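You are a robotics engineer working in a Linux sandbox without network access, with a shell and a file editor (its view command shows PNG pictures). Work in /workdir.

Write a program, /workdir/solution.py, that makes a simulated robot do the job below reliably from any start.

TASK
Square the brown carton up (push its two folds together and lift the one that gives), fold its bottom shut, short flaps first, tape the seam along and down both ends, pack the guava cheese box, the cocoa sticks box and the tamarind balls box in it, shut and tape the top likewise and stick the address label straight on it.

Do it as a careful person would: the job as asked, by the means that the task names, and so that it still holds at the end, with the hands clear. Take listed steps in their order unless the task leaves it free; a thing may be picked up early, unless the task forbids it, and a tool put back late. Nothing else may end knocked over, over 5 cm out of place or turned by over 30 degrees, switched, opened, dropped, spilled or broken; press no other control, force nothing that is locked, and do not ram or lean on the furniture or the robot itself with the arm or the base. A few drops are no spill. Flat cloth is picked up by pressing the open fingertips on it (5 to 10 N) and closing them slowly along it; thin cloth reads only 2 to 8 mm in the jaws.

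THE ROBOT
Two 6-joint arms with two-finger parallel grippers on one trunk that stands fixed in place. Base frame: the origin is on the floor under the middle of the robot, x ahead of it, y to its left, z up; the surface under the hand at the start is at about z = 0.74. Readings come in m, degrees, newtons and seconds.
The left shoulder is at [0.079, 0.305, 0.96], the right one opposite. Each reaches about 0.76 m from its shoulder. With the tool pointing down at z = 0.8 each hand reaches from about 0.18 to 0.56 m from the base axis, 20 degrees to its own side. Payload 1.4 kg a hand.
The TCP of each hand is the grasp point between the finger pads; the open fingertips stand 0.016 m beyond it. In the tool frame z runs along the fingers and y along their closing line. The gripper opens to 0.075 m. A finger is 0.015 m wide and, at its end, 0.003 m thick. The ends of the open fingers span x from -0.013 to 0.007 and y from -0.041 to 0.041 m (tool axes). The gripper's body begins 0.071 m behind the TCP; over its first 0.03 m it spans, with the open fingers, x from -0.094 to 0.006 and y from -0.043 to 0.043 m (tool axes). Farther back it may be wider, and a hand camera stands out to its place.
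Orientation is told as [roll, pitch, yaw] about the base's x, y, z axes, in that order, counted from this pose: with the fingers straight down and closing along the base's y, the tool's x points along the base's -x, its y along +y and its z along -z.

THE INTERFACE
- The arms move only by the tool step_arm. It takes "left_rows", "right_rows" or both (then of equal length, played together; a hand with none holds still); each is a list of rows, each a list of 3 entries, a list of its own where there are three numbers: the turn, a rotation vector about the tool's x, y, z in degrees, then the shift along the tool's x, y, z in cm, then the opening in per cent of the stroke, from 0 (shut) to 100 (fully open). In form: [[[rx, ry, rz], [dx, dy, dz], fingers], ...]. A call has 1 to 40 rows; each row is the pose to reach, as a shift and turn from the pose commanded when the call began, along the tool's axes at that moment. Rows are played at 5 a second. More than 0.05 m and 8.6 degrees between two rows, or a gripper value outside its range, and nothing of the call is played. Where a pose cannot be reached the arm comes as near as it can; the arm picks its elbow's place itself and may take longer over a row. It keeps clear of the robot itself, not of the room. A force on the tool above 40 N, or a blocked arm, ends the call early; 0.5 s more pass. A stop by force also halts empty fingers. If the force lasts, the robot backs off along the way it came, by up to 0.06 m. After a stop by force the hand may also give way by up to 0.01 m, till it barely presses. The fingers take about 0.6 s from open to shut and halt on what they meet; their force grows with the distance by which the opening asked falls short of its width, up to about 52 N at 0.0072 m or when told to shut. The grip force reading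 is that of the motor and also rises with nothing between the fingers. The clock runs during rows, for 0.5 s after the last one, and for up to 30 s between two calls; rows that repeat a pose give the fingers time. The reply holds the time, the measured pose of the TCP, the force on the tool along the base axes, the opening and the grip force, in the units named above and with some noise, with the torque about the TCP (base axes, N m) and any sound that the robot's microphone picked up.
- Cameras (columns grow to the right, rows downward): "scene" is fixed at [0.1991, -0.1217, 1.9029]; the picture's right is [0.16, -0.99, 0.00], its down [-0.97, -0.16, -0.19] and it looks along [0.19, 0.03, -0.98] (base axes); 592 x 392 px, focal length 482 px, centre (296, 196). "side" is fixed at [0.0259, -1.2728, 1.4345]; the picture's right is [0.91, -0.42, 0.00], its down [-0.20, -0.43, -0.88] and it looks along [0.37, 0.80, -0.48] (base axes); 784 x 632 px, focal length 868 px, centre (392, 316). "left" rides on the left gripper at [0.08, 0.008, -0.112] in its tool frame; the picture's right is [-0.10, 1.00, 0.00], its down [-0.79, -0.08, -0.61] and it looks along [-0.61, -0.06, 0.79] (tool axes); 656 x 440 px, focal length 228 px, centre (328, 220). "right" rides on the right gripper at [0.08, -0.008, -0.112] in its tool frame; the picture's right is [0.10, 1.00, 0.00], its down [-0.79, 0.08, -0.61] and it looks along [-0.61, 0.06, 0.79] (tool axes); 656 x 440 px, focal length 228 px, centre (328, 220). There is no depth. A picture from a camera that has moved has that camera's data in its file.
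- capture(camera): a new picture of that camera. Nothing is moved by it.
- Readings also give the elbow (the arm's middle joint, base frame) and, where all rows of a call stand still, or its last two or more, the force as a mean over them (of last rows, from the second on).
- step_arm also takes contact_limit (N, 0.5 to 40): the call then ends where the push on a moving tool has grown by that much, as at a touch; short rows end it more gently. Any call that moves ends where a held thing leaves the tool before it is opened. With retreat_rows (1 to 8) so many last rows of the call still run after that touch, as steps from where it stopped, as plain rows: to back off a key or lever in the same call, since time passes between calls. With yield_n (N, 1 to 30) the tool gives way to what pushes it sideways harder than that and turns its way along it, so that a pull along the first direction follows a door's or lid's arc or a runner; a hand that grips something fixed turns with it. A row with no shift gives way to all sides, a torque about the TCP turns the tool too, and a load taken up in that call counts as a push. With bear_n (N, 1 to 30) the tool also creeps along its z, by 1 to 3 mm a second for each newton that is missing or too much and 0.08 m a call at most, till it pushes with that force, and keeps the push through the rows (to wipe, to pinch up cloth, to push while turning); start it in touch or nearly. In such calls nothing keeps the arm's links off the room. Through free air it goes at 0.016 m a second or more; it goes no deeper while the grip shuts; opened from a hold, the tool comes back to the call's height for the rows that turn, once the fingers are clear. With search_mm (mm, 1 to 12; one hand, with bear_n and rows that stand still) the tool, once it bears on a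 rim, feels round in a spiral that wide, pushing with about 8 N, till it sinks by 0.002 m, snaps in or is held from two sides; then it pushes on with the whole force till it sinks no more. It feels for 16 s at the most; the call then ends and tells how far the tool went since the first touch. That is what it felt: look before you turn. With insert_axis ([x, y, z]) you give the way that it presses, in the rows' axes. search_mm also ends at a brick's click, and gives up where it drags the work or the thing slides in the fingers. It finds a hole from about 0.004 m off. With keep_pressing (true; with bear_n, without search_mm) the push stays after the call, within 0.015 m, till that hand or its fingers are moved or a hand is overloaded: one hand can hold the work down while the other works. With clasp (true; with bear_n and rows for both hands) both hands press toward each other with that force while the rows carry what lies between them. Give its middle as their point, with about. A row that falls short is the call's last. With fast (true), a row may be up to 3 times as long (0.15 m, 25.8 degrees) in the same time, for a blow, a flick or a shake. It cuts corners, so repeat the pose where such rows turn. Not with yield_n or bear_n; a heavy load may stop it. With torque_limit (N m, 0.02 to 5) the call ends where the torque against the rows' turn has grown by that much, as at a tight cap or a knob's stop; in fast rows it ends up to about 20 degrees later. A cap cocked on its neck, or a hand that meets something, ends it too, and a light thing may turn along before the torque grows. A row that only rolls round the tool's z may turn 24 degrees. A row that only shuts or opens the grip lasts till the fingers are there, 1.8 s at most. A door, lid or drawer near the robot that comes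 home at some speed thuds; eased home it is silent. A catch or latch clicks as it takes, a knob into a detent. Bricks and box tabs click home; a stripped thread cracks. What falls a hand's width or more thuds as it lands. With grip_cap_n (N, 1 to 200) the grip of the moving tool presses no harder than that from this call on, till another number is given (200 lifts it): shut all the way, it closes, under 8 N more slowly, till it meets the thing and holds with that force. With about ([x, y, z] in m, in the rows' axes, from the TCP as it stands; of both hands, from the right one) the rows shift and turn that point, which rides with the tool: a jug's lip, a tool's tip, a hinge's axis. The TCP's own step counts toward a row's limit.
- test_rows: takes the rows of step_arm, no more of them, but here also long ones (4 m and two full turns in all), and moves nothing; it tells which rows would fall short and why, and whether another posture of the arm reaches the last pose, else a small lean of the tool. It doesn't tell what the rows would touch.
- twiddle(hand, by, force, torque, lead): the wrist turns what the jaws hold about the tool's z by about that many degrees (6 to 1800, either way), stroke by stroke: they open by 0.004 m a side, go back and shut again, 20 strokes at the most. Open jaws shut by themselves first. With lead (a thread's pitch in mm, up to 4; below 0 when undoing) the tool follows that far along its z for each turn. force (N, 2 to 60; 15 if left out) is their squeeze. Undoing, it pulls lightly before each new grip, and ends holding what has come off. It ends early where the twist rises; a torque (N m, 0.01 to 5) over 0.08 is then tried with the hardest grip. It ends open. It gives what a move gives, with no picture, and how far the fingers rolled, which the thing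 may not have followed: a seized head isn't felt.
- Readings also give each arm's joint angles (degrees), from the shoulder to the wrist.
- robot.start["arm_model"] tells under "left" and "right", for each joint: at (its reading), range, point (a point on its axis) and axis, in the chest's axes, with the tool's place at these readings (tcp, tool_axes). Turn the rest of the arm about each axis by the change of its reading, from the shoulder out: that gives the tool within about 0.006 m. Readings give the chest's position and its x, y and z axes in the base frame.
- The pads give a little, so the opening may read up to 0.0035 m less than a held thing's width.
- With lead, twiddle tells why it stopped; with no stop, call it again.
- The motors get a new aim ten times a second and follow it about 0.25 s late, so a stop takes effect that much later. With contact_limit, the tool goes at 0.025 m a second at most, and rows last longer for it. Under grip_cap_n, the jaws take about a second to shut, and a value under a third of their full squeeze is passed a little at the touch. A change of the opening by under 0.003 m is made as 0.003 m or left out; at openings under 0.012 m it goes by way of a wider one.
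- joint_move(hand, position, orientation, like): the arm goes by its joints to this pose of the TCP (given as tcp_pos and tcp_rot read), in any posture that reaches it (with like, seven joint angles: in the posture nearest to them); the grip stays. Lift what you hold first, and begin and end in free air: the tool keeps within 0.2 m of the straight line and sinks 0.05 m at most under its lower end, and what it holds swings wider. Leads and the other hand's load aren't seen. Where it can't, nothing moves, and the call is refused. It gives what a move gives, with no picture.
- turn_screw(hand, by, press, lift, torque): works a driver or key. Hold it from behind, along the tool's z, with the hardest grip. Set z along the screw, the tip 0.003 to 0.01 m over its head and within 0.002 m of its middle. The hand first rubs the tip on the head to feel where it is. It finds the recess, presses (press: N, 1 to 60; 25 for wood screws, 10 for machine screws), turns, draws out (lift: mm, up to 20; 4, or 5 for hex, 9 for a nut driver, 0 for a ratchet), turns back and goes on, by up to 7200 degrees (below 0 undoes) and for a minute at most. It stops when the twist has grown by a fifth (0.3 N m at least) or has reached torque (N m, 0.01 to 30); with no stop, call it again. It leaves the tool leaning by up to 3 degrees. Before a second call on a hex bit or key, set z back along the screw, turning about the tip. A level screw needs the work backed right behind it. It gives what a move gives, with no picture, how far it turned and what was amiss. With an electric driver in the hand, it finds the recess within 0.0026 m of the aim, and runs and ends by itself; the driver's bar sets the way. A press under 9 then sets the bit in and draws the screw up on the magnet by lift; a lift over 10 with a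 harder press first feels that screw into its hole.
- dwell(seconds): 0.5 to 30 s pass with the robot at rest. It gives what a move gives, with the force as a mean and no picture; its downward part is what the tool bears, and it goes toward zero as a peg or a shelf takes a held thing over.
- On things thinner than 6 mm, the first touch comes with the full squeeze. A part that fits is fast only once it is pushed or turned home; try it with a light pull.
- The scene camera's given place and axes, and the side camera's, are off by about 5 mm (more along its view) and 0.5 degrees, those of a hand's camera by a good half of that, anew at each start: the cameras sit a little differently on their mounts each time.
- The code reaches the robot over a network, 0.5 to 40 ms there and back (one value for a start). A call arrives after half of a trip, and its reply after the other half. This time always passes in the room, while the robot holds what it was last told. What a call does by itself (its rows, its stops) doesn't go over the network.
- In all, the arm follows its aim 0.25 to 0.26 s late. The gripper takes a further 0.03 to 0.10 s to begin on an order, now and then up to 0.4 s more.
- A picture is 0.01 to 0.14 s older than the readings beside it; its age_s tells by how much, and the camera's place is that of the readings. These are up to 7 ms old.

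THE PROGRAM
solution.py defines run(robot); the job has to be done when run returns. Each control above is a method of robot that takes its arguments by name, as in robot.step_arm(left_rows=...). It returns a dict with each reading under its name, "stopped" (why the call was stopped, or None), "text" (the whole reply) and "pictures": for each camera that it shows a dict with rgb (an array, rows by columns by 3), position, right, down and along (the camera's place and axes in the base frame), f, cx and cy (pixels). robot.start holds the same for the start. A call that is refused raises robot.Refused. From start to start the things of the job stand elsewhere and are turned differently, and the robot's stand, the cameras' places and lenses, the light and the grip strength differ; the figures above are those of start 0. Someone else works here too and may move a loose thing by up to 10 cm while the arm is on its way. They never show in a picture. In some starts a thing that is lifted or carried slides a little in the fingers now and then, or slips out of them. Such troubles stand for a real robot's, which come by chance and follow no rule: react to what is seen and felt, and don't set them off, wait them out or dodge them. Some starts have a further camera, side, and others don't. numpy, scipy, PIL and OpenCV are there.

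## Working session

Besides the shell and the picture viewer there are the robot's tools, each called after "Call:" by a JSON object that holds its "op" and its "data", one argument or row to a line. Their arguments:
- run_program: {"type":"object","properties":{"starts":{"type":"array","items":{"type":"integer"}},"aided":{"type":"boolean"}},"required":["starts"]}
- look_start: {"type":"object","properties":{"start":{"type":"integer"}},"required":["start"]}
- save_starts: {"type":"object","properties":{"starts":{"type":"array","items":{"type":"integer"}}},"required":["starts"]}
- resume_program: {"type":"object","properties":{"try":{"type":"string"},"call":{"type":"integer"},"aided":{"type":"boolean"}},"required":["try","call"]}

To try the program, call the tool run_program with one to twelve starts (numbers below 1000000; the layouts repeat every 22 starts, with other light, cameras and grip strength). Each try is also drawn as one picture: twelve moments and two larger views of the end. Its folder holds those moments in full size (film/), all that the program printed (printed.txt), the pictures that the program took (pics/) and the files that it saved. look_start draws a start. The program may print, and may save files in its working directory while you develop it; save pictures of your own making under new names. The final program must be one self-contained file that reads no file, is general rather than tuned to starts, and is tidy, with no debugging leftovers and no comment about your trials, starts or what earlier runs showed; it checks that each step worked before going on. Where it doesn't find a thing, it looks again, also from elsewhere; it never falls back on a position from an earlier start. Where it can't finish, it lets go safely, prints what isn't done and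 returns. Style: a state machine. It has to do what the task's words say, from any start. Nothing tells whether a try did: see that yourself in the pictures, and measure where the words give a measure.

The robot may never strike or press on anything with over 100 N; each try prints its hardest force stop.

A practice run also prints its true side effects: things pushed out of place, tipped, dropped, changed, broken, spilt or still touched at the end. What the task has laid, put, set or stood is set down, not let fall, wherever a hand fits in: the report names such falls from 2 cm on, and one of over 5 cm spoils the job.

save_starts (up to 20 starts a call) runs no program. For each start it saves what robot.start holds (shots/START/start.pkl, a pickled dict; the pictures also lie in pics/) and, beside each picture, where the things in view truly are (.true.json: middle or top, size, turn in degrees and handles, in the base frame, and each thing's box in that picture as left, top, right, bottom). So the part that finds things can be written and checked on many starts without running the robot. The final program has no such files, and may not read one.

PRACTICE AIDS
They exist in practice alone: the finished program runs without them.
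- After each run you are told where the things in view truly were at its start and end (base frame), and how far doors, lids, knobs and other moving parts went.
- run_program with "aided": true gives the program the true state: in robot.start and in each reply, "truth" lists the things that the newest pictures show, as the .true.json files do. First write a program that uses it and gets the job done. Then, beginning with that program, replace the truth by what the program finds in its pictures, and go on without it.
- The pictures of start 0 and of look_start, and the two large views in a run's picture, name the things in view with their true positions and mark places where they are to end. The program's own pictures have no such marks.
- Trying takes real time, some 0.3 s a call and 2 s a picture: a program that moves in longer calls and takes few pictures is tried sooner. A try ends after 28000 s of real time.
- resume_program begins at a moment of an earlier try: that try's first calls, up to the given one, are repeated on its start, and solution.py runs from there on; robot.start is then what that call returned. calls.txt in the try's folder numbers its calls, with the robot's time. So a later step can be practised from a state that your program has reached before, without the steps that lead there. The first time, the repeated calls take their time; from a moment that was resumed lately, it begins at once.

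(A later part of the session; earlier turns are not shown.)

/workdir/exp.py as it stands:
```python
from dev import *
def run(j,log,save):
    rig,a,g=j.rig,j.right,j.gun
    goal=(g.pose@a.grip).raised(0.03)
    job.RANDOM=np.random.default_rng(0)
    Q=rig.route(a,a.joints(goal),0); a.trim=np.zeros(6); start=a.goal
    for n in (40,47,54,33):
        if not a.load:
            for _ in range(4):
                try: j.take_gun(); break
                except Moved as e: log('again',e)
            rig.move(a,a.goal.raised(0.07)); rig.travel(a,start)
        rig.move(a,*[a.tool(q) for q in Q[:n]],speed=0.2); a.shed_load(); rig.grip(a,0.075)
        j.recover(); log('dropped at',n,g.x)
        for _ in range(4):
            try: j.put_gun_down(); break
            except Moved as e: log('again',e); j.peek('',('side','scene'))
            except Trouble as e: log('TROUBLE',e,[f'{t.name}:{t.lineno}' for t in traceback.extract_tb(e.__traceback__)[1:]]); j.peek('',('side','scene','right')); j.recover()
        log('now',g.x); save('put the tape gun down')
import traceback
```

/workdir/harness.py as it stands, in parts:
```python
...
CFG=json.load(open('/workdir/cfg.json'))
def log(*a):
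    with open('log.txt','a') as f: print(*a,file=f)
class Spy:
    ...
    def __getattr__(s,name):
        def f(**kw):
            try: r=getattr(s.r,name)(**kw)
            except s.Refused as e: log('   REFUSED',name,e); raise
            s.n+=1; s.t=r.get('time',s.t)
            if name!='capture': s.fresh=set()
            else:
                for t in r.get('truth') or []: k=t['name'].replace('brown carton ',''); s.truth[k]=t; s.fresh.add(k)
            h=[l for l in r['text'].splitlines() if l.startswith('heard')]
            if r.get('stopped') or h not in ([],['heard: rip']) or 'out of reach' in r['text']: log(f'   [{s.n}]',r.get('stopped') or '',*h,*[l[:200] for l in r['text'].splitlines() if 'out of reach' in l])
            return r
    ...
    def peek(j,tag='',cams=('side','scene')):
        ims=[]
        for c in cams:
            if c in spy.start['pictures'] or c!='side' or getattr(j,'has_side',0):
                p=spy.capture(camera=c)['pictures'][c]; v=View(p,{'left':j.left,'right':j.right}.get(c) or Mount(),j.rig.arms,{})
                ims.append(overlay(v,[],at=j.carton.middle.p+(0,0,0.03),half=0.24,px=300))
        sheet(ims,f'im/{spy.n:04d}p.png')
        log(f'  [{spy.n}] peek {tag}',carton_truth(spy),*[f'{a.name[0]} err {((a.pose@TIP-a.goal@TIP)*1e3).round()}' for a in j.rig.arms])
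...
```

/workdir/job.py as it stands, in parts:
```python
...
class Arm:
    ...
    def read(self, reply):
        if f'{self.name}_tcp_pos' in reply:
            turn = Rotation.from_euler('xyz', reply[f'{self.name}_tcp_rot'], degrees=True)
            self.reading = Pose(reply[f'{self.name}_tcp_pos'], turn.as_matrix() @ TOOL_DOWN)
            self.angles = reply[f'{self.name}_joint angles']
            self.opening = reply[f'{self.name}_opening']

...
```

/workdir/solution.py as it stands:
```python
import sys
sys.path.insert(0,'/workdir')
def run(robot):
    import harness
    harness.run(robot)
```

```bash
cd /workdir; ./T 165
```

```text
== 235: Done. [849] t=1352 end, real 2681 cpu 293 
 again: the tamarind balls box has moved
 [146] stopped in row 7 (right hand): the force on the tool passed its limit at 40 N
 [131] brown .96 [.406 -.254] -105.8 | [.41 -.254 .746] -106.0 w2.0 b _ 0 -0 0 top 0 0 -0 0
[131] t=205 square the carton up
 [139] brown .94 [.405 -.253] -105.8 | [.41 -.254 .746] -106.0 w2.0 b 0 0 -0 _ top 0 0 -0 0
 TROUBLE: stopped in row 7 (right hand): the force on the tool passed its limit at 40 N [square:2054, push_folds:2126, gives:2112, ]
== 236: Done. [839] t=1316 end, real 2265 cpu 186 
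== 237: Done. [790] t=1257 end, real 2370 cpu 204 
== 238: Done. [838] t=1350 end, real 2767 cpu 382 
== 239: Done. [798] t=1281 end, real 2470 cpu 242 
== 240: Done. [838] t=1324 end, real 2593 cpu 255 
 again: the guava cheese box has moved
 [569] stopped in row 5 (right hand): the held thing left the tool
 again: the tamarind balls box has been brought within reach
[554] t=891 pack the third box
 [561] tamar .82 [.35 .08] -.2 | [.346 .075 180]
 TROUBLE: the right hand has lost what it held [pack:2508, ]
== 241: Done. [883] t=1357 end, real 2678 cpu 280 
 [5] tape LOST .00 [0 0] .0 | [.448 -.587 24]
 [82] stopped in row 8 (left hand): the held thing left the tool
 again: the guava cheese box has moved
 [583] stopped in row 5 (right hand): the held thing left the tool
 [53] guava .90 [.372 .031] 82.7 | [.38 .028 83]
 [69] guava .92 [.373 .26] 150.6 | [.38 .258 150]
 [73] cocoa .93 [.515 -.033] -17.1 | [.522 -.036 163]
 TROUBLE: the left hand has lost what it held [make_room:1952, keep_clear:1961, set_aside:2483, carry_box:1529, put_down:1498, travel:1177, ]
 TROUBLE: the right hand has lost what it held [pack:2508, ]
 TROUBLE: the right hand has lost what it held [pack:2508, ]
== 242: Done. [835] t=1298 end, real 2443 cpu 250 
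== 243: Done. [768] t=1274 end, real 2716 cpu 385 
 [24] left hand out of reach, approached as far as the arm can: row 18 (row 18: the arm would meet the robots body; short by .016 m and 6.0 degrees)
== runs/165_start243
[0] t=0 survey the table
 [24] left hand out of reach, approached as far as the arm can: row 18 (row 18: the arm would meet the robots body; short by .016 m and 6.0 degrees)
 TROUBLE: left hand out of reach, approached as far as the arm can: row 18 (row 18: the arm would meet the robots body; short by .016 m and 6.0 degrees) [survey:1867, travel:1177, ]
== 244: Done. [858] t=1354 end, real 2636 cpu 264 
 [545] stopped in row 5 (right hand): the held thing left the tool
 again: the cocoa sticks box has been brought within reach
[529] t=860 pack the second box
 [536] cocoa .79 [.374 .077] -30.0 | [.368 .081 -30]
 TROUBLE: the right hand has lost what it held [pack:2510, approach:1384, travel:1177, ]
== 245: Done. [796] t=1280 end, real 2470 cpu 255 
== 251: Done. [791] t=1280 end, real 2576 cpu 255 
```

```bash
cd /workdir; grep -n "def square" -A112 parts/h_job.py; grep -n "def fold_grip" -A8 parts/*.py; S=235 N=999 ./G 165 | grep -A12 "square the carton" | head -30; ./M 165_235:150 161_233:164; ls runs/165_start235/im | grep p.png;  ls runs/161_start233/im | grep p.png
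```

```text
217:    def square(self):
218-        """Open the carton, and bend it as far past square as it then springs back."""
219-        carton = self.carton
220-        self.keep_clear()
221-        for jaws in (0.005, 0.008, 0.003) * 3:
222-            if carton.handled:
223-                self.measure_corner()
224-                if carton.corner < SQUARE:
225-                    self.bring_back()
226-            if carton.corner >= SQUARE:
227-                return
228-            if carton.corner < NEARLY_FLAT:
229-                self.slide_carton()
230-            self.push_folds(jaws if carton.corner < NEARLY_FLAT else 0.022)
231-        raise Trouble('the carton does not stay square')
232-
233-    def bring_back(self):
234-        """Bring the lying carton back to where it is squared; one that has hardly opened is pressed flat."""
235-        carton, left = self.carton, self.left
236-        way = (carton.base.inverse() @ self.squaring_place.p)[0]
237-        if carton.corner < NEARLY_FLAT:
238-            self.drag_carton(self.flat_goal.p)
239-        elif way > 0.03:
240-            stop = self.stop_fold({}, 0).moved(way * carton.base.R[:, 0])
241-            self.rig.move(left, stop, stop.backed(0.05), speed=0.05)
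242-            carton.put(carton.pose @ Pose((way, 0, 0)))
243-            self.look_over()
244-
245-    def stop_fold(self, other_hand, jaws):
246-        """Set the left fingertips down behind the fold, while the other hand may wait at a pose."""
247-        carton, left = self.carton, self.left
248-        stop = self.fold_stop(carton.base, self.world.obstacles([carton], TABLE - 0.1))[0]
249-        if not stop:
250-            raise Trouble('the left hand does not reach the fold')
251-        self.approach(carton, {left: (carton.base @ stop).backed(0.01).raised(0.04), **other_hand},
252-                      {left: 0, self.right: jaws})
253-        self.touch_down(left, carton.base @ stop)
254-        return carton.base @ stop
255-
256-    def fold_stop(self, base, obstacles):
257-        """The left hand's pose behind the fold that stays on the table, in the base's frame; and its ease."""
258-        stops = [tip_at((-Carton.LENGTH / 2 - 0.007, 0, 0.0015), aim(azimuth, 55, -90)) for azimuth in (0, 8, 16, 24)]
259-        return best_of(stops, lambda stop: self.rig.ease(self.left, [base @ stop], obstacles, 0), 12)
260-
261-    def push_folds(self, jaws, bend=137):
262-        """Push the two folds together, lift the one that gives and swing it over to an angle.
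263-
264-        The flat carton gives only to a push between its two layers: the lower finger slides on the
265-        table, and the jaws stand so far open that the upper one meets that gap. A fold that has
266-        risen already is taken between the two fingertips.
267-        """
268-        rig, carton, left, right = self.rig, self.carton, self.left, self.right
269-        start = carton.corner
270-        flat = start < NEARLY_FLAT
271-
272-        def fold(corner):
273-            return carton.base @ fold_grip(corner).moved((0, 0, 0.003) if flat else (-0.006, 0, 0.002))
274-
275-        def pushed(corner, effort):
276-            push, down = (effort * np.interp(corner, FOLD_FORCES[0], forces) for forces in FOLD_FORCES[1:])
277-            return {left: stop.pressing(0.9 * push * outward - 6 * UP),
278-                    right: fold(corner).pressing(-push * outward - down * UP)}
279-
280-        def swing(first, last, arms=rig.arms, effort=1):
281-            corners = np.linspace(first, last, 8)
282-            rig.move_together({arm: [pushed(corner, effort)[arm] for corner in corners] for arm in arms}, 0.04)
283-            return norm(left.pose @ TIP - right.pose @ TIP)
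284-
285-        def gives():
286-            edge = carton.base @ fold_grip(2)
287-            edge = edge.raised(self.touch_down(right, edge.moved(0.014 * outward)) - 0.002)
288-            rig.move_together({left: [stop.pressing(5 * outward - 5 * UP)],
289-                               right: [edge.pressing(-6 * outward - 3 * UP)]}, 0.03)
290-            span = swing(2, 2, effort=0.6)
291-            swing(10, 15, effort=1.15)
292-            return span - swing(20, 45) > 0.012
293-
294-        def give_up(corner):
295-            rig.move(right, *map(fold, np.linspace(corner, 12, 8)), fold(12).moved(0.045 * outward), speed=0.05)
296-            rig.move_together({arm: [arm.goal.raised(0), arm.goal.backed(0.02).raised(0.02)] for arm in rig.arms})
297-
298-        stop = self.stop_fold({right: fold(start).backed(0.05)}, jaws)
299-        outward, carton.handled = carton.base.R[:, 0], True
300-        if not flat:
301-            self.close_in({right: [fold(start).backed(0.025), fold(start)]})
302-        elif not gives():
303-            return give_up(45)
304-        swing(45 if flat else start, 94)
305-        if right.lag[2] > 0.007:
306-            return give_up(94)
307-        rig.move(left, stop, stop.backed(0.02))
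308-        carton.shear(94)
309-        self.park(left)
310-        swing(94, 112, [right])
311-        if right.lag[2] > 0.007:
312-            return give_up(112)
313-        swing(112, bend, [right])
314-        rig.call('dwell', seconds=CREASING_TIME)
315-        rig.move(right, *[fold(corner).pressing(-down * UP) for corner, down in np.linspace((bend, 4), (92, 0), 6)],
316-                 fold(88).backed(0.06), speed=0.06)
317-        carton.shear(88)
318-
319-    def measure_corner(self):
320-        """See at what angle the walls of the lying carton have come to rest."""
321-        rig, world, carton = self.rig, self.world, self.carton
322-        for arm in rig.arms:
323-            self.face(arm, carton.base.p + 0.07 * UP)
324-        views = [rig.look(owner) for owner in (rig.scene, *rig.arms)]
325-        evidence, believed = world.evidence(carton, views), carton.x
326-
327-        def match(corner):
328-            carton.x = believed.copy()
329-            carton.shear(corner)
parts/h_job.py:839:def fold_grip(corner):
parts/h_job.py-840-    """The pose that pushes at the free fold, in the frame of the wall on the table."""
parts/h_job.py-841-    c, s = cos_sin(corner)
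parts/h_job.py-842-    return tip_at((Carton.LENGTH / 2 + Carton.WIDTH * c, 0, Carton.WIDTH * s - 0.0034), aim(180, 45, 90))
parts/h_job.py-843-
parts/h_job.py-844-
parts/h_job.py-845-STATES = [('survey the table', Job.survey),
parts/h_job.py-846-          ('lay out the work', Job.lay_out),
parts/h_job.py-847-          ('make room', Job.make_room),
[131] t=205 square the carton up
 [139] brown .94 [.405 -.253] -105.8 | [.41 -.254 .746] -106.0 w2.0 b 0 0 -0 _ top 0 0 -0 0
 [146] stopped in row 7 (right hand): the force on the tool passed its limit at 40 N (the readings are from after the stop); the commanded pose is now the measured one
 TROUBLE: stopped in row 7 (right hand): the force on the tool passed its limit at 40 N (the readings are from after the stop); the commanded pose is now the measured one ['square:2054', 'push_folds:2
 [150] peek trouble [.41 -.254 .746] -106.0 w2.0 b 0 0 -0 _ top 0 0 -0 0 l err [0 1 -1] r err [-0 -0 -1]
While trying to square the carton up: stopped in row 7 (right hand): the force on the tool passed its limit at 40 N (the readings are from after the stop); the commanded pose is now the measured one.
[160] t=244 square the carton up
 [166] brown .97 [.404 -.253] -105.9 | [.41 -.254 .746] -106.0 w2.0 b 0 0 -0 0 top 0 0 _ 0
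 shape .97 [.405 -.253] -106 3 2 2 4 -0 1 0 3 0
 [166] brown .97 [.404 -.253] -105.9 | [.41 -.254 .746] -106.0 w2.0 b 0 0 -0 0 top 0 0 _ 0
 shape .97 [.405 -.253] -106 3 2 2 4 -0 1 0 3 0
 [170] brown .97 [.405 -.252] -105.8 | [.41 -.254 .746] -106.0 w2.0 b 0 0 -0 0 top 0 0 _ 0
 [177] brown .97 [.406 -.255] -106.7 | [.41 -.256 .746] -106.0 w2.0 b 0 0 -0 0 top 0 0 _ 0
 [184] brown .94 [.405 -.254] -106.9 | [.41 -.256 .746] -106.0 w2.0 b 0 0 -0 0 top 0 0 -0 0
 swing l lag [-1 0 0] r lag [1 -3 3]
 swing l lag [-1 1 1] r lag [0 -0 5]
 swing l lag [-1 0 0] r lag [1 1 0]
 swing l lag [-1 0 0] r lag [4 1 -0]
 swing l lag [0 -2 -1] r lag [2 1 1]
0150p.png
0164p.png
```

```bash
cd /workdir; sed -n 2108,2114p job.py; sed -n 60,167p parts/b_arm.py; python3 - <<'E'
s=open('harness.py').read()
s=s.replace("            s.n+=1; s.t=r.get('time',s.t)\n","            s.n+=1; s.t=r.get('time',s.t)\n            if CFG.get('forces') and name=='step_arm': log(f'   ({s.n})',len(kw.get('right_rows') or kw.get('left_rows')),*[f\"{h[0]} F{np.round(r[h+'_contact_force'])} T{np.round(r[h+'_torque'],1)} p{np.array(r[h+'_tcp_pos'])} o{r[h+'_opening']}\" for h in CFG['forces']])\n")
open('harness.py','w').write(s)
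s=open('R').read()
s=s.replace("'cams':","'forces':'$FORCES'.split(),'cams':")
open('R','w').write(s)
E
FORCES=right ./R 165_start235 131 "" "stand the carton up"; grep -n "^STATES" -A24 job.py
```

```text
        def gives():
            edge = carton.base @ fold_grip(2)
            edge = edge.raised(self.touch_down(right, edge.moved(0.014 * outward)) - 0.002)
            rig.move_together({left: [stop.pressing(5 * outward - 5 * UP)],
                               right: [edge.pressing(-6 * outward - 3 * UP)]}, 0.03)
            span = swing(2, 2, effort=0.6)

    def bearing(self, point):
        return heading(point - self.base)

    def upright(self, point):
        """The fingertips on a point of the table, and the tool as upright as the reach allows."""
        dip = np.interp(norm((point - self.base)[:2]), (0.16, 0.26, 0.43, 0.56), (112, 92, 92, 67))
        return tip_at(point, aim(self.bearing(point), dip))

    def joints(self, pose):
        wrist = pose @ (-self.OFFSET, 0, -self.HAND) - self.base
        yaw = heading(wrist)
        R = rz(-yaw) @ pose.R
        pitch = nearest(heading((R[2, 2], R[0, 2])), 120, 360)
        swing = math.degrees(math.asin(np.clip(R[1, 2], -1, 1)))
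        roll = heading((ry(pitch) @ rx(-swing)).T @ R[:, 0])
        c, s = cos_sin(pitch)
        out, up = math.hypot(*wrist[:2]) - 0.02 - self.WRIST * s, wrist[2] - self.WRIST * c
        stretch = (out ** 2 + up ** 2 - self.UPPER ** 2 - self.FORE ** 2) / (2 * self.UPPER * self.FORE)
        bend = math.degrees(math.acos(np.clip(stretch, -1, 1)))
        c, s = cos_sin(bend)
        shoulder = heading((up, out)) - heading((self.UPPER + self.FORE * c, self.FORE * s))
        elbow = bend + self.BEND
        return np.array([yaw, shoulder, elbow, pitch - shoulder - elbow, swing, roll])

    def slack(self, pose):
        """By how many degrees the pose stays within the joints' ranges; those of a straight elbow count less."""
        q = self.joints(pose) - self.x[:6]
        return min(((q - self.LOW) * (1, 1, 0.4, 1, 1, 1)).min(), (self.HIGH - q).min())

    def chain(self, q):
        """The places of shoulder, elbow and both wrist joints, the wrist's axes and the tool."""
        plane = rz(q[0])
        wrist_axes = plane @ ry(q[1] + q[2] + q[3])
        shoulder = self.base + 0.02 * plane[:, 0]
        elbow = shoulder + self.UPPER * plane @ ry(q[1])[:, 2]
        wrist = elbow + self.FORE * plane @ ry(q[1] + q[2] - self.BEND)[:, 2]
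        knuckle = wrist + self.WRIST * wrist_axes[:, 2]
        R = wrist_axes @ rx(-q[4]) @ rz(q[5])
        tool = Pose(knuckle + R @ (self.OFFSET, 0, self.HAND), R)
        return shoulder, elbow, wrist, knuckle, wrist_axes, tool

    def tool(self, q):
        return self.chain(q)[-1]

    def torques(self, q, wrench):
        """The joint torques that bear the links, and those that bear the cargo and the wrench."""
        shoulder, elbow, wrist, knuckle, wrist_axes, tool = self.chain(q)
        axes = np.array([UP] + [wrist_axes[:, 1]] * 3 + [-wrist_axes[:, 0], tool.R[:, 2]])
        pivots = np.array([self.base, shoulder, elbow, wrist, knuckle, knuckle])
        middles = np.array([(shoulder + elbow) / 2, (elbow + wrist) / 2, (wrist + knuckle) / 2,
                            knuckle + 0.02 * axes[5], knuckle + 0.08 * axes[5]])
        rise = np.cross(axes[:, None], middles - pivots[:, None])[..., 2]
        loads = np.cross(axes, tool.p - pivots) @ wrench[:3] + axes @ wrench[3:]
        if self.load:
            loads += self.load.weight * np.cross(axes, tool @ self.cargo[:, :3].mean(0) - pivots)[:, 2]
        return np.triu(rise, -1) @ self.LINK_WEIGHTS, loads

    def misreading(self, q, wrench):
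        """True joint angles less read ones."""
        torque = sum(self.torques(q, wrench))
        return self.x[:6] - self.GEAR_GIVE * torque - self.GEAR_PLAY * np.tanh(torque / 0.05)

    @property
    def footing(self):
        """What takes a pose of the arm as drawn to that of the arm as mounted."""
        return Pose(self.base + self.x[6:9], rx(self.x[9]) @ ry(self.x[10])) @ Pose(-self.base)

    def order(self, pose):
        """The pose to command so that the tool truly comes to this one and exerts its wrench."""
        q = self.joints(self.footing.inverse() @ pose)
        give = self.SERVO_GIVE * self.torques(q, pose.wrench)[1]
        return self.tool(q - self.misreading(q, pose.wrench) + give + self.trim)

    def row(self, order, jaws):
        """A row of the robot's interface; it counts from the last command."""
        return [self.sent.turn_to(order).tolist(), (100 * (self.sent.inverse() @ order.p)).tolist(),
                100 * float(jaws) / FULL_OPENING]

    @property
    def pose(self):
        """Where the tool truly is."""
        q = self.joints(self.reading)
        return self.footing @ self.tool(q + self.misreading(q, self.goal.wrench))

    @property
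    def lag(self):
        """By how much the fingertips fall short of their goal."""
        return self.goal @ TIP - self.pose @ TIP

    def balls(self, q, jaws=None):
        """The arm's bulk: upper arm (6 balls), forearm (6), wrist (4), hand, camera and cargo."""
        shoulder, elbow, wrist, knuckle, wrist_axes, tool = self.chain(q)
        finger = FINGER + (0, (self.jaws if jaws is None else jaws) / 2, 0, 0)
        hand = np.vstack([PALM, finger, finger * (1, -1, 1, 1), STALK, self.cargo])
        hump = elbow - 0.06 * rz(q[0]) @ ry(q[1] + q[2])[:, 0]
        motor = -wrist_axes[:, 0]
        return np.vstack([beads(shoulder, elbow, 0.045, 6),
                          beads(hump, (5 * wrist + hump) / 6, 0.053, 6),
                          beads(wrist, (wrist + knuckle) / 2, 0.04, 2),
                          beads(knuckle + 0.045 * motor, knuckle + 0.072 * motor, 0.035, 2),
                          placed(tool, hand)])

    def bulk(self, pose, jaws=None):
        """The arm's balls at a pose: where they truly are, and where the robot's control takes them to be."""
        ordered = self.balls(self.joints(self.order(pose)), jaws) + (0, 0, 0, 0.004)
        ordered[6:12, 3] += 0.004
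        return np.vstack([self.balls(self.joints(pose), jaws), ordered[:len(ordered) - len(self.cargo)]])
/workdir/runs/165_start235/st/131.pkl
2669:STATES = [('survey the table', Job.survey),
2670-          ('lay out the work', Job.lay_out),
2671-          ('make room', Job.make_room),
2672-          ('slide the flat carton into reach', Job.slide_carton),
2673-          ('square the carton up', Job.square),
2674-          ('stand it on its top', Job.stand_up),
2675-          ('fold the bottom shut', Job.fold_flaps),
2676-          ('tape the bottom', Job.tape),
2677-          ('put the tape gun down', Job.put_gun_down),
2678-          ('lay the carton on its end', Job.lay_on_end),
2679-          ('stand it on its bottom', Job.stand_up),
2680-          ('pack the first box', Job.pack),
2681-          ('pack the second box', Job.pack),
2682-          ('pack the third box', Job.pack),
2683-          ('fold the top shut', Job.fold_flaps),
2684-          ('tape the top', Job.tape),
2685-          ('put the tape gun back', Job.put_gun_back),
2686-          ('lay the label on', Job.lay_label),
2687-          ('press the label down', Job.press_label)]
2688-
2689-
2690-def run(robot):
2691-    Job(robot).run()
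```

```bash
cd /workdir; FORCES=right ./R 165_start235 131 "" "stand it on its top"
```

```text
/workdir/runs/165_start235/st/131.pkl
```

Call:
{"op": "resume_program", "data": {
  "try": "165_start235",
  "call": 131,
  "aided": true
}}

```text
start 235: the program ran to its end; ended at 274 s after 32 calls; force stops 0; side effects: none; picture: runs/166_start235/film.png
truly, at the start (base frame, m): brown carton middle [0.535, -0.21, 0.742], turned -90.0 degrees; guava cheese box middle [0.435, 0.009, 0.756], turned -19.0 degrees; brown carton inside top [0.49, -0.21, 0.813], turned -90.0 degrees; cocoa sticks box middle [0.593, -0.045, 0.758], turned 45.0 degrees; tamarind balls box middle [0.376, 0.107, 0.759], turned -47.0 degrees; address label middle [0.593, 0.09, 0.815], turned -90.0 degrees; brown carton left bottom flap middle [0.452, -0.175, 0.748], turned to 0.0 degrees (shut 90.0, open 0.0); brown carton front bottom flap middle [0.449, -0.21, 0.742], turned to 0.0 degrees (shut 90.0, open 0.0); brown carton back bottom flap middle [0.449, -0.35, 0.751], turned to 0.0 degrees (shut 90.0, open 0.0); brown carton left wall middle [0.535, -0.175, 0.748], turned to 2.0 degrees (shut 90.0, open 0.0); label feeder middle [0.631, 0.09, 0.777], turned -90.0 degrees; brown carton right bottom flap middle [0.452, -0.385, 0.744], turned to -0.0 degrees (shut 90.0, open 0.0); brown carton back wall middle [0.535, -0.35, 0.751], turned to 178.0 degrees (shut 90.0, open 0.0); brown carton left top flap middle [0.617, -0.175, 0.748], turned to 0.0 degrees (shut 90.0, open 0.0); brown carton right wall middle [0.535, -0.385, 0.744], turned to 2.0 degrees (shut 90.0, open 0.0); brown carton front top flap middle [0.621, -0.21, 0.742], turned to 0.0 degrees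 (shut 90.0, open 0.0)
truly, at the end (base frame, m): brown carton middle [0.431, -0.173, 0.742], turned -106.0 degrees; guava cheese box middle [0.415, 0.237, 0.756], turned -30.0 degrees; brown carton inside top [0.389, -0.161, 0.813], turned -106.0 degrees; cocoa sticks box middle [0.516, 0.2, 0.758], turned 60.0 degrees; tamarind balls box middle [0.441, 0.119, 0.759], turned -48.0 degrees; address label middle [0.593, 0.09, 0.815], turned -90.0 degrees; brown carton back bottom flap middle [0.35, -0.145, 0.885], turned to 0.0 degrees (shut 90.0, open 0.0); brown carton back wall middle [0.433, -0.169, 0.885], turned to 88.2 degrees (shut 90.0, open 0.0); brown carton left bottom flap middle [0.383, -0.046, 0.814], turned to 0.0 degrees (shut 90.0, open 0.0); brown carton left wall middle [0.462, -0.069, 0.814], turned to 91.8 degrees (shut 90.0, open 0.0); brown carton right bottom flap middle [0.323, -0.251, 0.814], turned to -0.0 degrees (shut 90.0, open 0.0); brown carton right wall middle [0.402, -0.274, 0.814], turned to 91.8 degrees (shut 90.0, open 0.0); brown carton back top flap middle [0.515, -0.193, 0.885], turned to 0.0 degrees (shut 90.0, open 0.0); brown carton left top flap middle [0.541, -0.092, 0.814], turned to 0.0 degrees (shut 90.0, open 0.0); brown carton right top flap middle [0.481, -0.297, 0.814], turned to -0.0 degrees (shut 90.0, open 0.0); brown carton front bottom flap middle [0.348, -0.149, 0.742], turned to 0.1 degrees (shut 90.0, open 0.0)
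truly, parts that move: brown carton left bottom flap turns from 90 (shut) to 0 (open) degrees: 0 at the start, 0 to 0 on the way, 0 at the end; brown carton front bottom flap turns from 90 (shut) to 0 (open) degrees: 0 at the start, 0 to 0.1 on the way, 0.1 at the end; brown carton back bottom flap turns from 90 (shut) to 0 (open) degrees: 0 at the start, 0 to 0 on the way, 0 at the end; brown carton left wall turns from 90 (shut) to 0 (open) degrees: 2 at the start, 2 to 135 on the way, 91.8 at the end; brown carton right bottom flap turns from 90 (shut) to 0 (open) degrees: -0 at the start, -0 to -0 on the way, -0 at the end; brown carton back wall turns from 90 (shut) to 0 (open) degrees: 178 at the start, 45 to 178 on the way, 88.2 at the end; brown carton left top flap turns from 90 (shut) to 0 (open) degrees: 0 at the start, 0 to 0 on the way, 0 at the end; brown carton right wall turns from 90 (shut) to 0 (open) degrees: 2 at the start, 2 to 135 on the way, 91.8 at the end
```

```bash
cd /workdir; ./G 166
```

```text
== runs/166_start235
[131] t=205 square the carton up
 (133) 11 r F[1 1 -2] T[.1 0 0] p[.412 -.258 .833] o0.0751
 (134) 12 r F[0 0 -2] T[0 -0 -0] p[.413 -.258 .833] o0.0751
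 (135) 5 r F[-0 1 1] T[-0 -0 0] p[.392 -.369 .806] o0.0751
 (136) 6 r F[-5 6 3] T[-.1 0 -0] p[.344 -.471 .787] o0.0058
 [139] brown .96 [.405 -.253] -105.9 | [.41 -.254 .746] -106.0 w2.0 b 0 0 -0 _ top 0 0 -0 0
 (140) 3 r F[-3 4 1] T[-.1 0 0] p[.344 -.471 .787] o0.0058
 (141) 2 r F[-3 3 2] T[-0 0 0] p[.344 -.471 .787] o0.0058
 (142) 6 r F[-3 3 1] T[-.1 0 -0] p[.344 -.471 .787] o0.0058
 (143) 3 r F[0 -0 2] T[0 .1 0] p[.349 -.449 .763] o0.0058
 (144) 2 r F[0 -1 1] T[-0 0 0] p[.349 -.447 .761] o0.0058
 (145) 6 r F[-2 -0 8] T[-0 -.1 -0] p[.351 -.449 .748] o0.0054
 (146) 7 r F[-3 -8 7] T[-.1 -.1 -0] p[.355 -.433 .748] o0.0054
 (147) 4 r F[-0 -14 -0] T[.2 -0 -0] p[.356 -.432 .75] o0.0051
 swing l lag [-1 1 -0] r lag [1 -3 2]
 (148) 10 r F[-2 -20 0] T[-.2 -0 0] p[.356 -.424 .781] o0.0048
 swing l lag [-2 2 0] r lag [1 -0 3]
 (149) 15 r F[-2 -8 4] T[-.1 -0 .1] p[.366 -.391 .845] o0.0054
 swing l lag [-1 1 0] r lag [2 1 0]
 (150) 21 r F[4 -4 7] T[.2 0 -0] p[.399 -.286 .883] o0.0061
 swing l lag [-1 1 0] r lag [4 0 -0]
 (151) 6 r F[4 -3 8] T[.1 -.1 0] p[.399 -.286 .883] o0.0061
 (152) 12 r F[2 -2 7] T[.1 -.1 0] p[.399 -.286 .883] o0.0061
 (153) 12 r F[2 -2 7] T[.2 -.1 0] p[.399 -.286 .883] o0.0061
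 (154) 8 r F[6 -1 6] T[.1 0 0] p[.412 -.247 .873] o0.0065
 swing l lag [1 -2 1] r lag [2 -1 1]
 (155) 10 r F[-2 -6 16] T[.1 0 0] p[.423 -.201 .842] o0.0058
 swing l lag [0 -2 1] r lag [-2 1 -2]
 (157) 21 r F[-5 4 -1] T[0 -0 -0] p[.383 -.342 .93] o0.0058
 (158) 20 r F[-2 3 -1] T[.1 -0 -0] p[.383 -.342 .929] o0.0058
 (159) 7 r F[3 -1 1] T[.1 0 0] p[.375 -.29 .941] o0.0058
 (160) 7 r F[2 0 0] T[0 .1 -0] p[.368 -.243 .968] o0.0751
 [163] brown .87 [.427 -.171] -106.4 | [.432 -.171 .814] -106.0 w91.8 b 0 0 -0 0 top 0 _ -0 0
 shape .88 [.427 -.171] -106 92 0 0 -1 -1 -1 0 -1 -0
 [163] brown .87 [.427 -.171] -106.4 | [.432 -.171 .814] -106.0 w91.8 b 0 0 -0 0 top 0 _ -0 0
 shape .88 [.427 -.171] -106 92 0 0 -1 -1 -1 0 -1 -0
[163] t=274 end, real 81 cpu 4
```

```bash
cd /workdir; cp exp.py tmp/exp_gun.py; cat > exp.py <<'E'
from dev import *
def run(j,log,save):
    s=j.rig.robot.start
    log({k:v for k,v in s.items() if k.startswith('right') or k.startswith('left_c') or k.startswith('left_tcp')})
    j.peek('',('side','scene','left','right'))
E
EXP=1 ./R 165_start235 131
```

```text
/workdir/runs/165_start235/st/131.pkl
```

Call:
{"op": "resume_program", "data": {
  "try": "165_start235",
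  "call": 146,
  "aided": true
}}

```text
start 235: the program ran to its end; ended at 227 s after 4 calls; force stops 1, the hardest at 40 N; side effects: none; picture: runs/167_start235/film.png
truly, at the start (base frame, m): brown carton middle [0.535, -0.21, 0.742], turned -90.0 degrees; guava cheese box middle [0.435, 0.009, 0.756], turned -19.0 degrees; brown carton inside top [0.49, -0.21, 0.813], turned -90.0 degrees; cocoa sticks box middle [0.593, -0.045, 0.758], turned 45.0 degrees; tamarind balls box middle [0.376, 0.107, 0.759], turned -47.0 degrees; address label middle [0.593, 0.09, 0.815], turned -90.0 degrees; brown carton left bottom flap middle [0.452, -0.175, 0.748], turned to 0.0 degrees (shut 90.0, open 0.0); brown carton front bottom flap middle [0.449, -0.21, 0.742], turned to 0.0 degrees (shut 90.0, open 0.0); brown carton back bottom flap middle [0.449, -0.35, 0.751], turned to 0.0 degrees (shut 90.0, open 0.0); brown carton left wall middle [0.535, -0.175, 0.748], turned to 2.0 degrees (shut 90.0, open 0.0); label feeder middle [0.631, 0.09, 0.777], turned -90.0 degrees; brown carton right bottom flap middle [0.452, -0.385, 0.744], turned to -0.0 degrees (shut 90.0, open 0.0); brown carton back wall middle [0.535, -0.35, 0.751], turned to 178.0 degrees (shut 90.0, open 0.0); brown carton left top flap middle [0.617, -0.175, 0.748], turned to 0.0 degrees (shut 90.0, open 0.0); brown carton right wall middle [0.535, -0.385, 0.744], turned to 2.0 degrees (shut 90.0, open 0.0); brown carton front top flap middle [0.621, -0.21, 0.742], turned to 0.0 degrees (shut 90.0, open 0.0)
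truly, at the end (base frame, m): brown carton middle [0.429, -0.187, 0.742], turned -106.0 degrees; guava cheese box middle [0.415, 0.237, 0.756], turned -30.0 degrees; brown carton inside top [0.386, -0.175, 0.813], turned -106.0 degrees; cocoa sticks box middle [0.516, 0.2, 0.758], turned 60.0 degrees; tamarind balls box middle [0.441, 0.119, 0.759], turned -48.0 degrees; address label middle [0.593, 0.09, 0.815], turned -90.0 degrees; brown carton left wall middle [0.439, -0.153, 0.748], turned to 2.0 degrees (shut 90.0, open 0.0); brown carton right wall middle [0.382, -0.355, 0.744], turned to 2.0 degrees (shut 90.0, open 0.0); brown carton left bottom flap middle [0.359, -0.13, 0.748], turned to 0.0 degrees (shut 90.0, open 0.0); brown carton left top flap middle [0.518, -0.175, 0.748], turned to 0.0 degrees (shut 90.0, open 0.0); brown carton right top flap middle [0.461, -0.377, 0.744], turned to -0.0 degrees (shut 90.0, open 0.0); brown carton right bottom flap middle [0.303, -0.333, 0.744], turned to -0.0 degrees (shut 90.0, open 0.0); brown carton back wall middle [0.391, -0.321, 0.751], turned to 178.0 degrees (shut 90.0, open 0.0); brown carton front bottom flap middle [0.346, -0.163, 0.742], turned to 0.1 degrees (shut 90.0, open 0.0); brown carton front top flap middle [0.512, -0.21, 0.742], turned to 0.0 degrees (shut 90.0, open 0.0); brown carton back top flap middle [0.475, -0.345, 0.751], turned to 0.0 degrees (shut 90.0, open 0.0)
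truly, parts that move: brown carton left bottom flap turns from 90 (shut) to 0 (open) degrees: 0 at the start, 0 to 0 on the way, 0 at the end; brown carton front bottom flap turns from 90 (shut) to 0 (open) degrees: 0 at the start, 0 to 0.1 on the way, 0.1 at the end; brown carton back bottom flap turns from 90 (shut) to 0 (open) degrees: 0 at the start, 0 to 0 on the way, 0 at the end; brown carton left wall turns from 90 (shut) to 0 (open) degrees: 2 at the start, 2 to 2 on the way, 2 at the end; brown carton right bottom flap turns from 90 (shut) to 0 (open) degrees: -0 at the start, -0 to -0 on the way, -0 at the end; brown carton back wall turns from 90 (shut) to 0 (open) degrees: 178 at the start, 178 to 178 on the way, 178 at the end; brown carton left top flap turns from 90 (shut) to 0 (open) degrees: 0 at the start, 0 to 0 on the way, 0 at the end; brown carton right wall turns from 90 (shut) to 0 (open) degrees: 2 at the start, 2 to 2 on the way, 2 at the end
```

```bash
cd /workdir; W=900 ./G 167; ls runs/167*/pics; S=251 N=999 ./G 165 | grep -A22 "pack the first"; grep -n "    def pack(" -A52 parts/h_job.py
```

```text
== runs/167_start235
{'left_tcp_pos': [.4566, -.0767, .758], 'left_tcp_rot': [-36.3, -.4, -1.1], 'left_contact_force': [-1.1, 2.9, 2.3], 'right_tcp_pos': [.3539, -.442, .749], 'right_tcp_rot': [43.1, -3.3, -12.2], 'right_contact_force': [-4.1, 2.7, 2.0], 'right_torque': [-.01, .01, .02], 'right_opening': .0058, 'right_grasp_force': .0, 'right_joint angles': [-40.4, 56.1, .0, 88.7, 56.7, 51.6, -37.1], 'right_elbow': [.242, -.455, 1.1069], "right joints allow a turn about the tool's z of": [160.0, -80.0]}
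 [135] peek [.41 -.254 .746] -106.0 w2.0 b 0 0 -0 0 top 0 0 -0 0 l err [2 1 1] r err [-1 1 -3]
175_side.json
175_side.png
176_scene.json
176_scene.png
177_left.json
177_left.png
178_right.json
178_right.png
[441] t=737 pack the first box
 [447] tamar .89 [.329 .141] 29.5 | [.324 .138 -150]
 [458] brown .92 [.427 -.107] -89.7 | [.422 -.111 .792] 90.0 w88.6 b 90 90 _ 90 top 1 -1 12 1
[464] t=770 pack the second box
 [471] cocoa .91 [.431 .159] -60.9 | [.427 .157 120]
 [487] cocoa .75 [.333 .08] -29.1 | [.329 .076 151]
 again: the cocoa sticks box has been brought within reach
[487] t=800 pack the second box
 [494] cocoa .87 [.334 .081] -28.9 | [.329 .076 151]
 [505] brown .88 [.428 -.109] -89.2 | [.422 -.111 .792] 90.0 w88.6 b _ 90 90 90 top 1 -1 12 1
[511] t=840 pack the third box
 [518] guava .92 [.51 .316] -63.9 | [.503 .315 -63]
 [534] guava .92 [.331 .079] -30.5 | [.326 .078 -30]
 again: the guava cheese box has been brought within reach
[534] t=870 pack the third box
 [541] guava .90 [.331 .082] -30.4 | [.326 .078 -30]
 [552] brown .92 [.427 -.108] -89.3 | [.422 -.111 .792] 90.0 w88.6 b 90 90 90 _ top 1 -1 10 1
[558] t=907 fold the top shut
 [566] brown .86 [.427 -.108] -89.7 | [.422 -.111 .792] 90.0 w88.6 b 90 90 90 _ top 1 -1 10 1
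 [577] brown .82 [.427 -.103] -89.9 | [.422 -.107 .792] 90.0 w_ b 90 90 90 90 top 92 -1 92 1
 [610] brown .91 [.428 -.105] -89.6 | [.423 -.108 .792] 91.0 w88.6 b 90 90 90 _ top 88 51 87 41
 shape .93 [.428 -.108] -90 94 86 47 88 43 89 86 89 89
 shape .92 [.427 -.11] -89 95 87 49 89 46 89 85 89 89
661:    def pack(self):
662-        """Put the handiest box in the carton: the first two at its ends, the third between them."""
663-        rig, world, carton, arm = self.rig, self.world, self.carton, self.right
664-        if any(self.note_if_packed(box) for box in world.boxes if box.on_table and box.handled):
665-            return
666-        self.take_stock()
667-        end = (1, -1, 0)[len(self.packed)]
668-        grips = {box: self.packing_grip(box, box.pose, world.obstacles([box]))
669-                 for box in world.boxes if box not in self.packed}
670-        box = min(grips, key=lambda box: (grips[box][1] < 2) * norm(box.pose.p - HANDOVER))
671-        grip, ease = grips[box]
672-
673-        def way(last_lean):
674-            near, far = 0.036 * end, (0.0805 - box.size[1] / 2) * end
675-            return [tip_at(carton.rim @ (x, -0.034, z), carton.pose.R @ ry(-6 * end) @ aim(90, 90 - lean))
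676-                    for x, z, lean in ((near, 0.125, 12), (near, 0.1, 10), (near, -0.007, 5), (far, -0.04, last_lean),
677-                                       (far, -0.06, last_lean))]
678-
679-        if ease < 2:
680-            self.set_aside(box, carton.bulk())
681-            raise Moved(f'the {box.name} has been brought within reach')
682-        self.park(self.left)
683-        self.take(arm, box, grip, BOX_GRIP)
684-        rig.move(arm, arm.goal.raised(HOVER))
685-        lean = choose((0, 3, 6), lambda lean: min(map(arm.slack, way(lean))), 'reach into the carton', 3)
686-        self.approach(carton, {arm: way(lean)[0]}, 0)
687-        poses = way(lean)
688-        self.close_in({arm: poses[1:]})
689-        arm.load, box.on_table = None, True
690-        rig.grip(arm, box.size[1] + 0.01)
691-        rig.move(arm, *poses[-2::-1])
692-        if not self.note_if_packed(box):
693-            raise Trouble(f'the {box.name} is not to be seen in the carton')
694-
695-    def note_if_packed(self, box):
696-        """Look into the carton for a box, from one place after another."""
697-        def views():
698-            yield self.rig.look(self.right)
699-            self.park(self.right)
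700-            yield self.rig.look(self.rig.scene)
701-            self.face(self.right, self.carton.rim.p, (75, 65), (0.3, 0.26))
702-            yield self.rig.look(self.right)
703-
704-        if any(self.world.shows_packed(box, view) for view in views()):
705-            box.on_table, self.carton.filled = False, True
706-            self.packed.append(box)
707-        return box in self.packed
708-
709-    # -------------------------------------------------------------------------- the label
710-
711-    def take_label(self):
712-        """Pinch the label's free end and peel it off; first drag the carton aside if it is in the way.
713-
```

```bash
cd /workdir; cp job.py solution.py; cp job.py tmp/job_168.py; echo '{"fails":5}' > cfg.json; awk 'length>125' job.py | head; python3 -m pyflakes job.py 2>&1 | head; grep -n "open(\|import \|pickle\|truth" job.py | head -20
```

```text
python3.13: No module named pyflakes
7:import collections
8:import contextlib
9:import copy
10:import functools
11:import heapq
12:import itertools
13:import math
14:import re
16:import cv2
17:import numpy as np
18:from scipy import ndimage
19:from scipy.spatial.transform import Rotation
```

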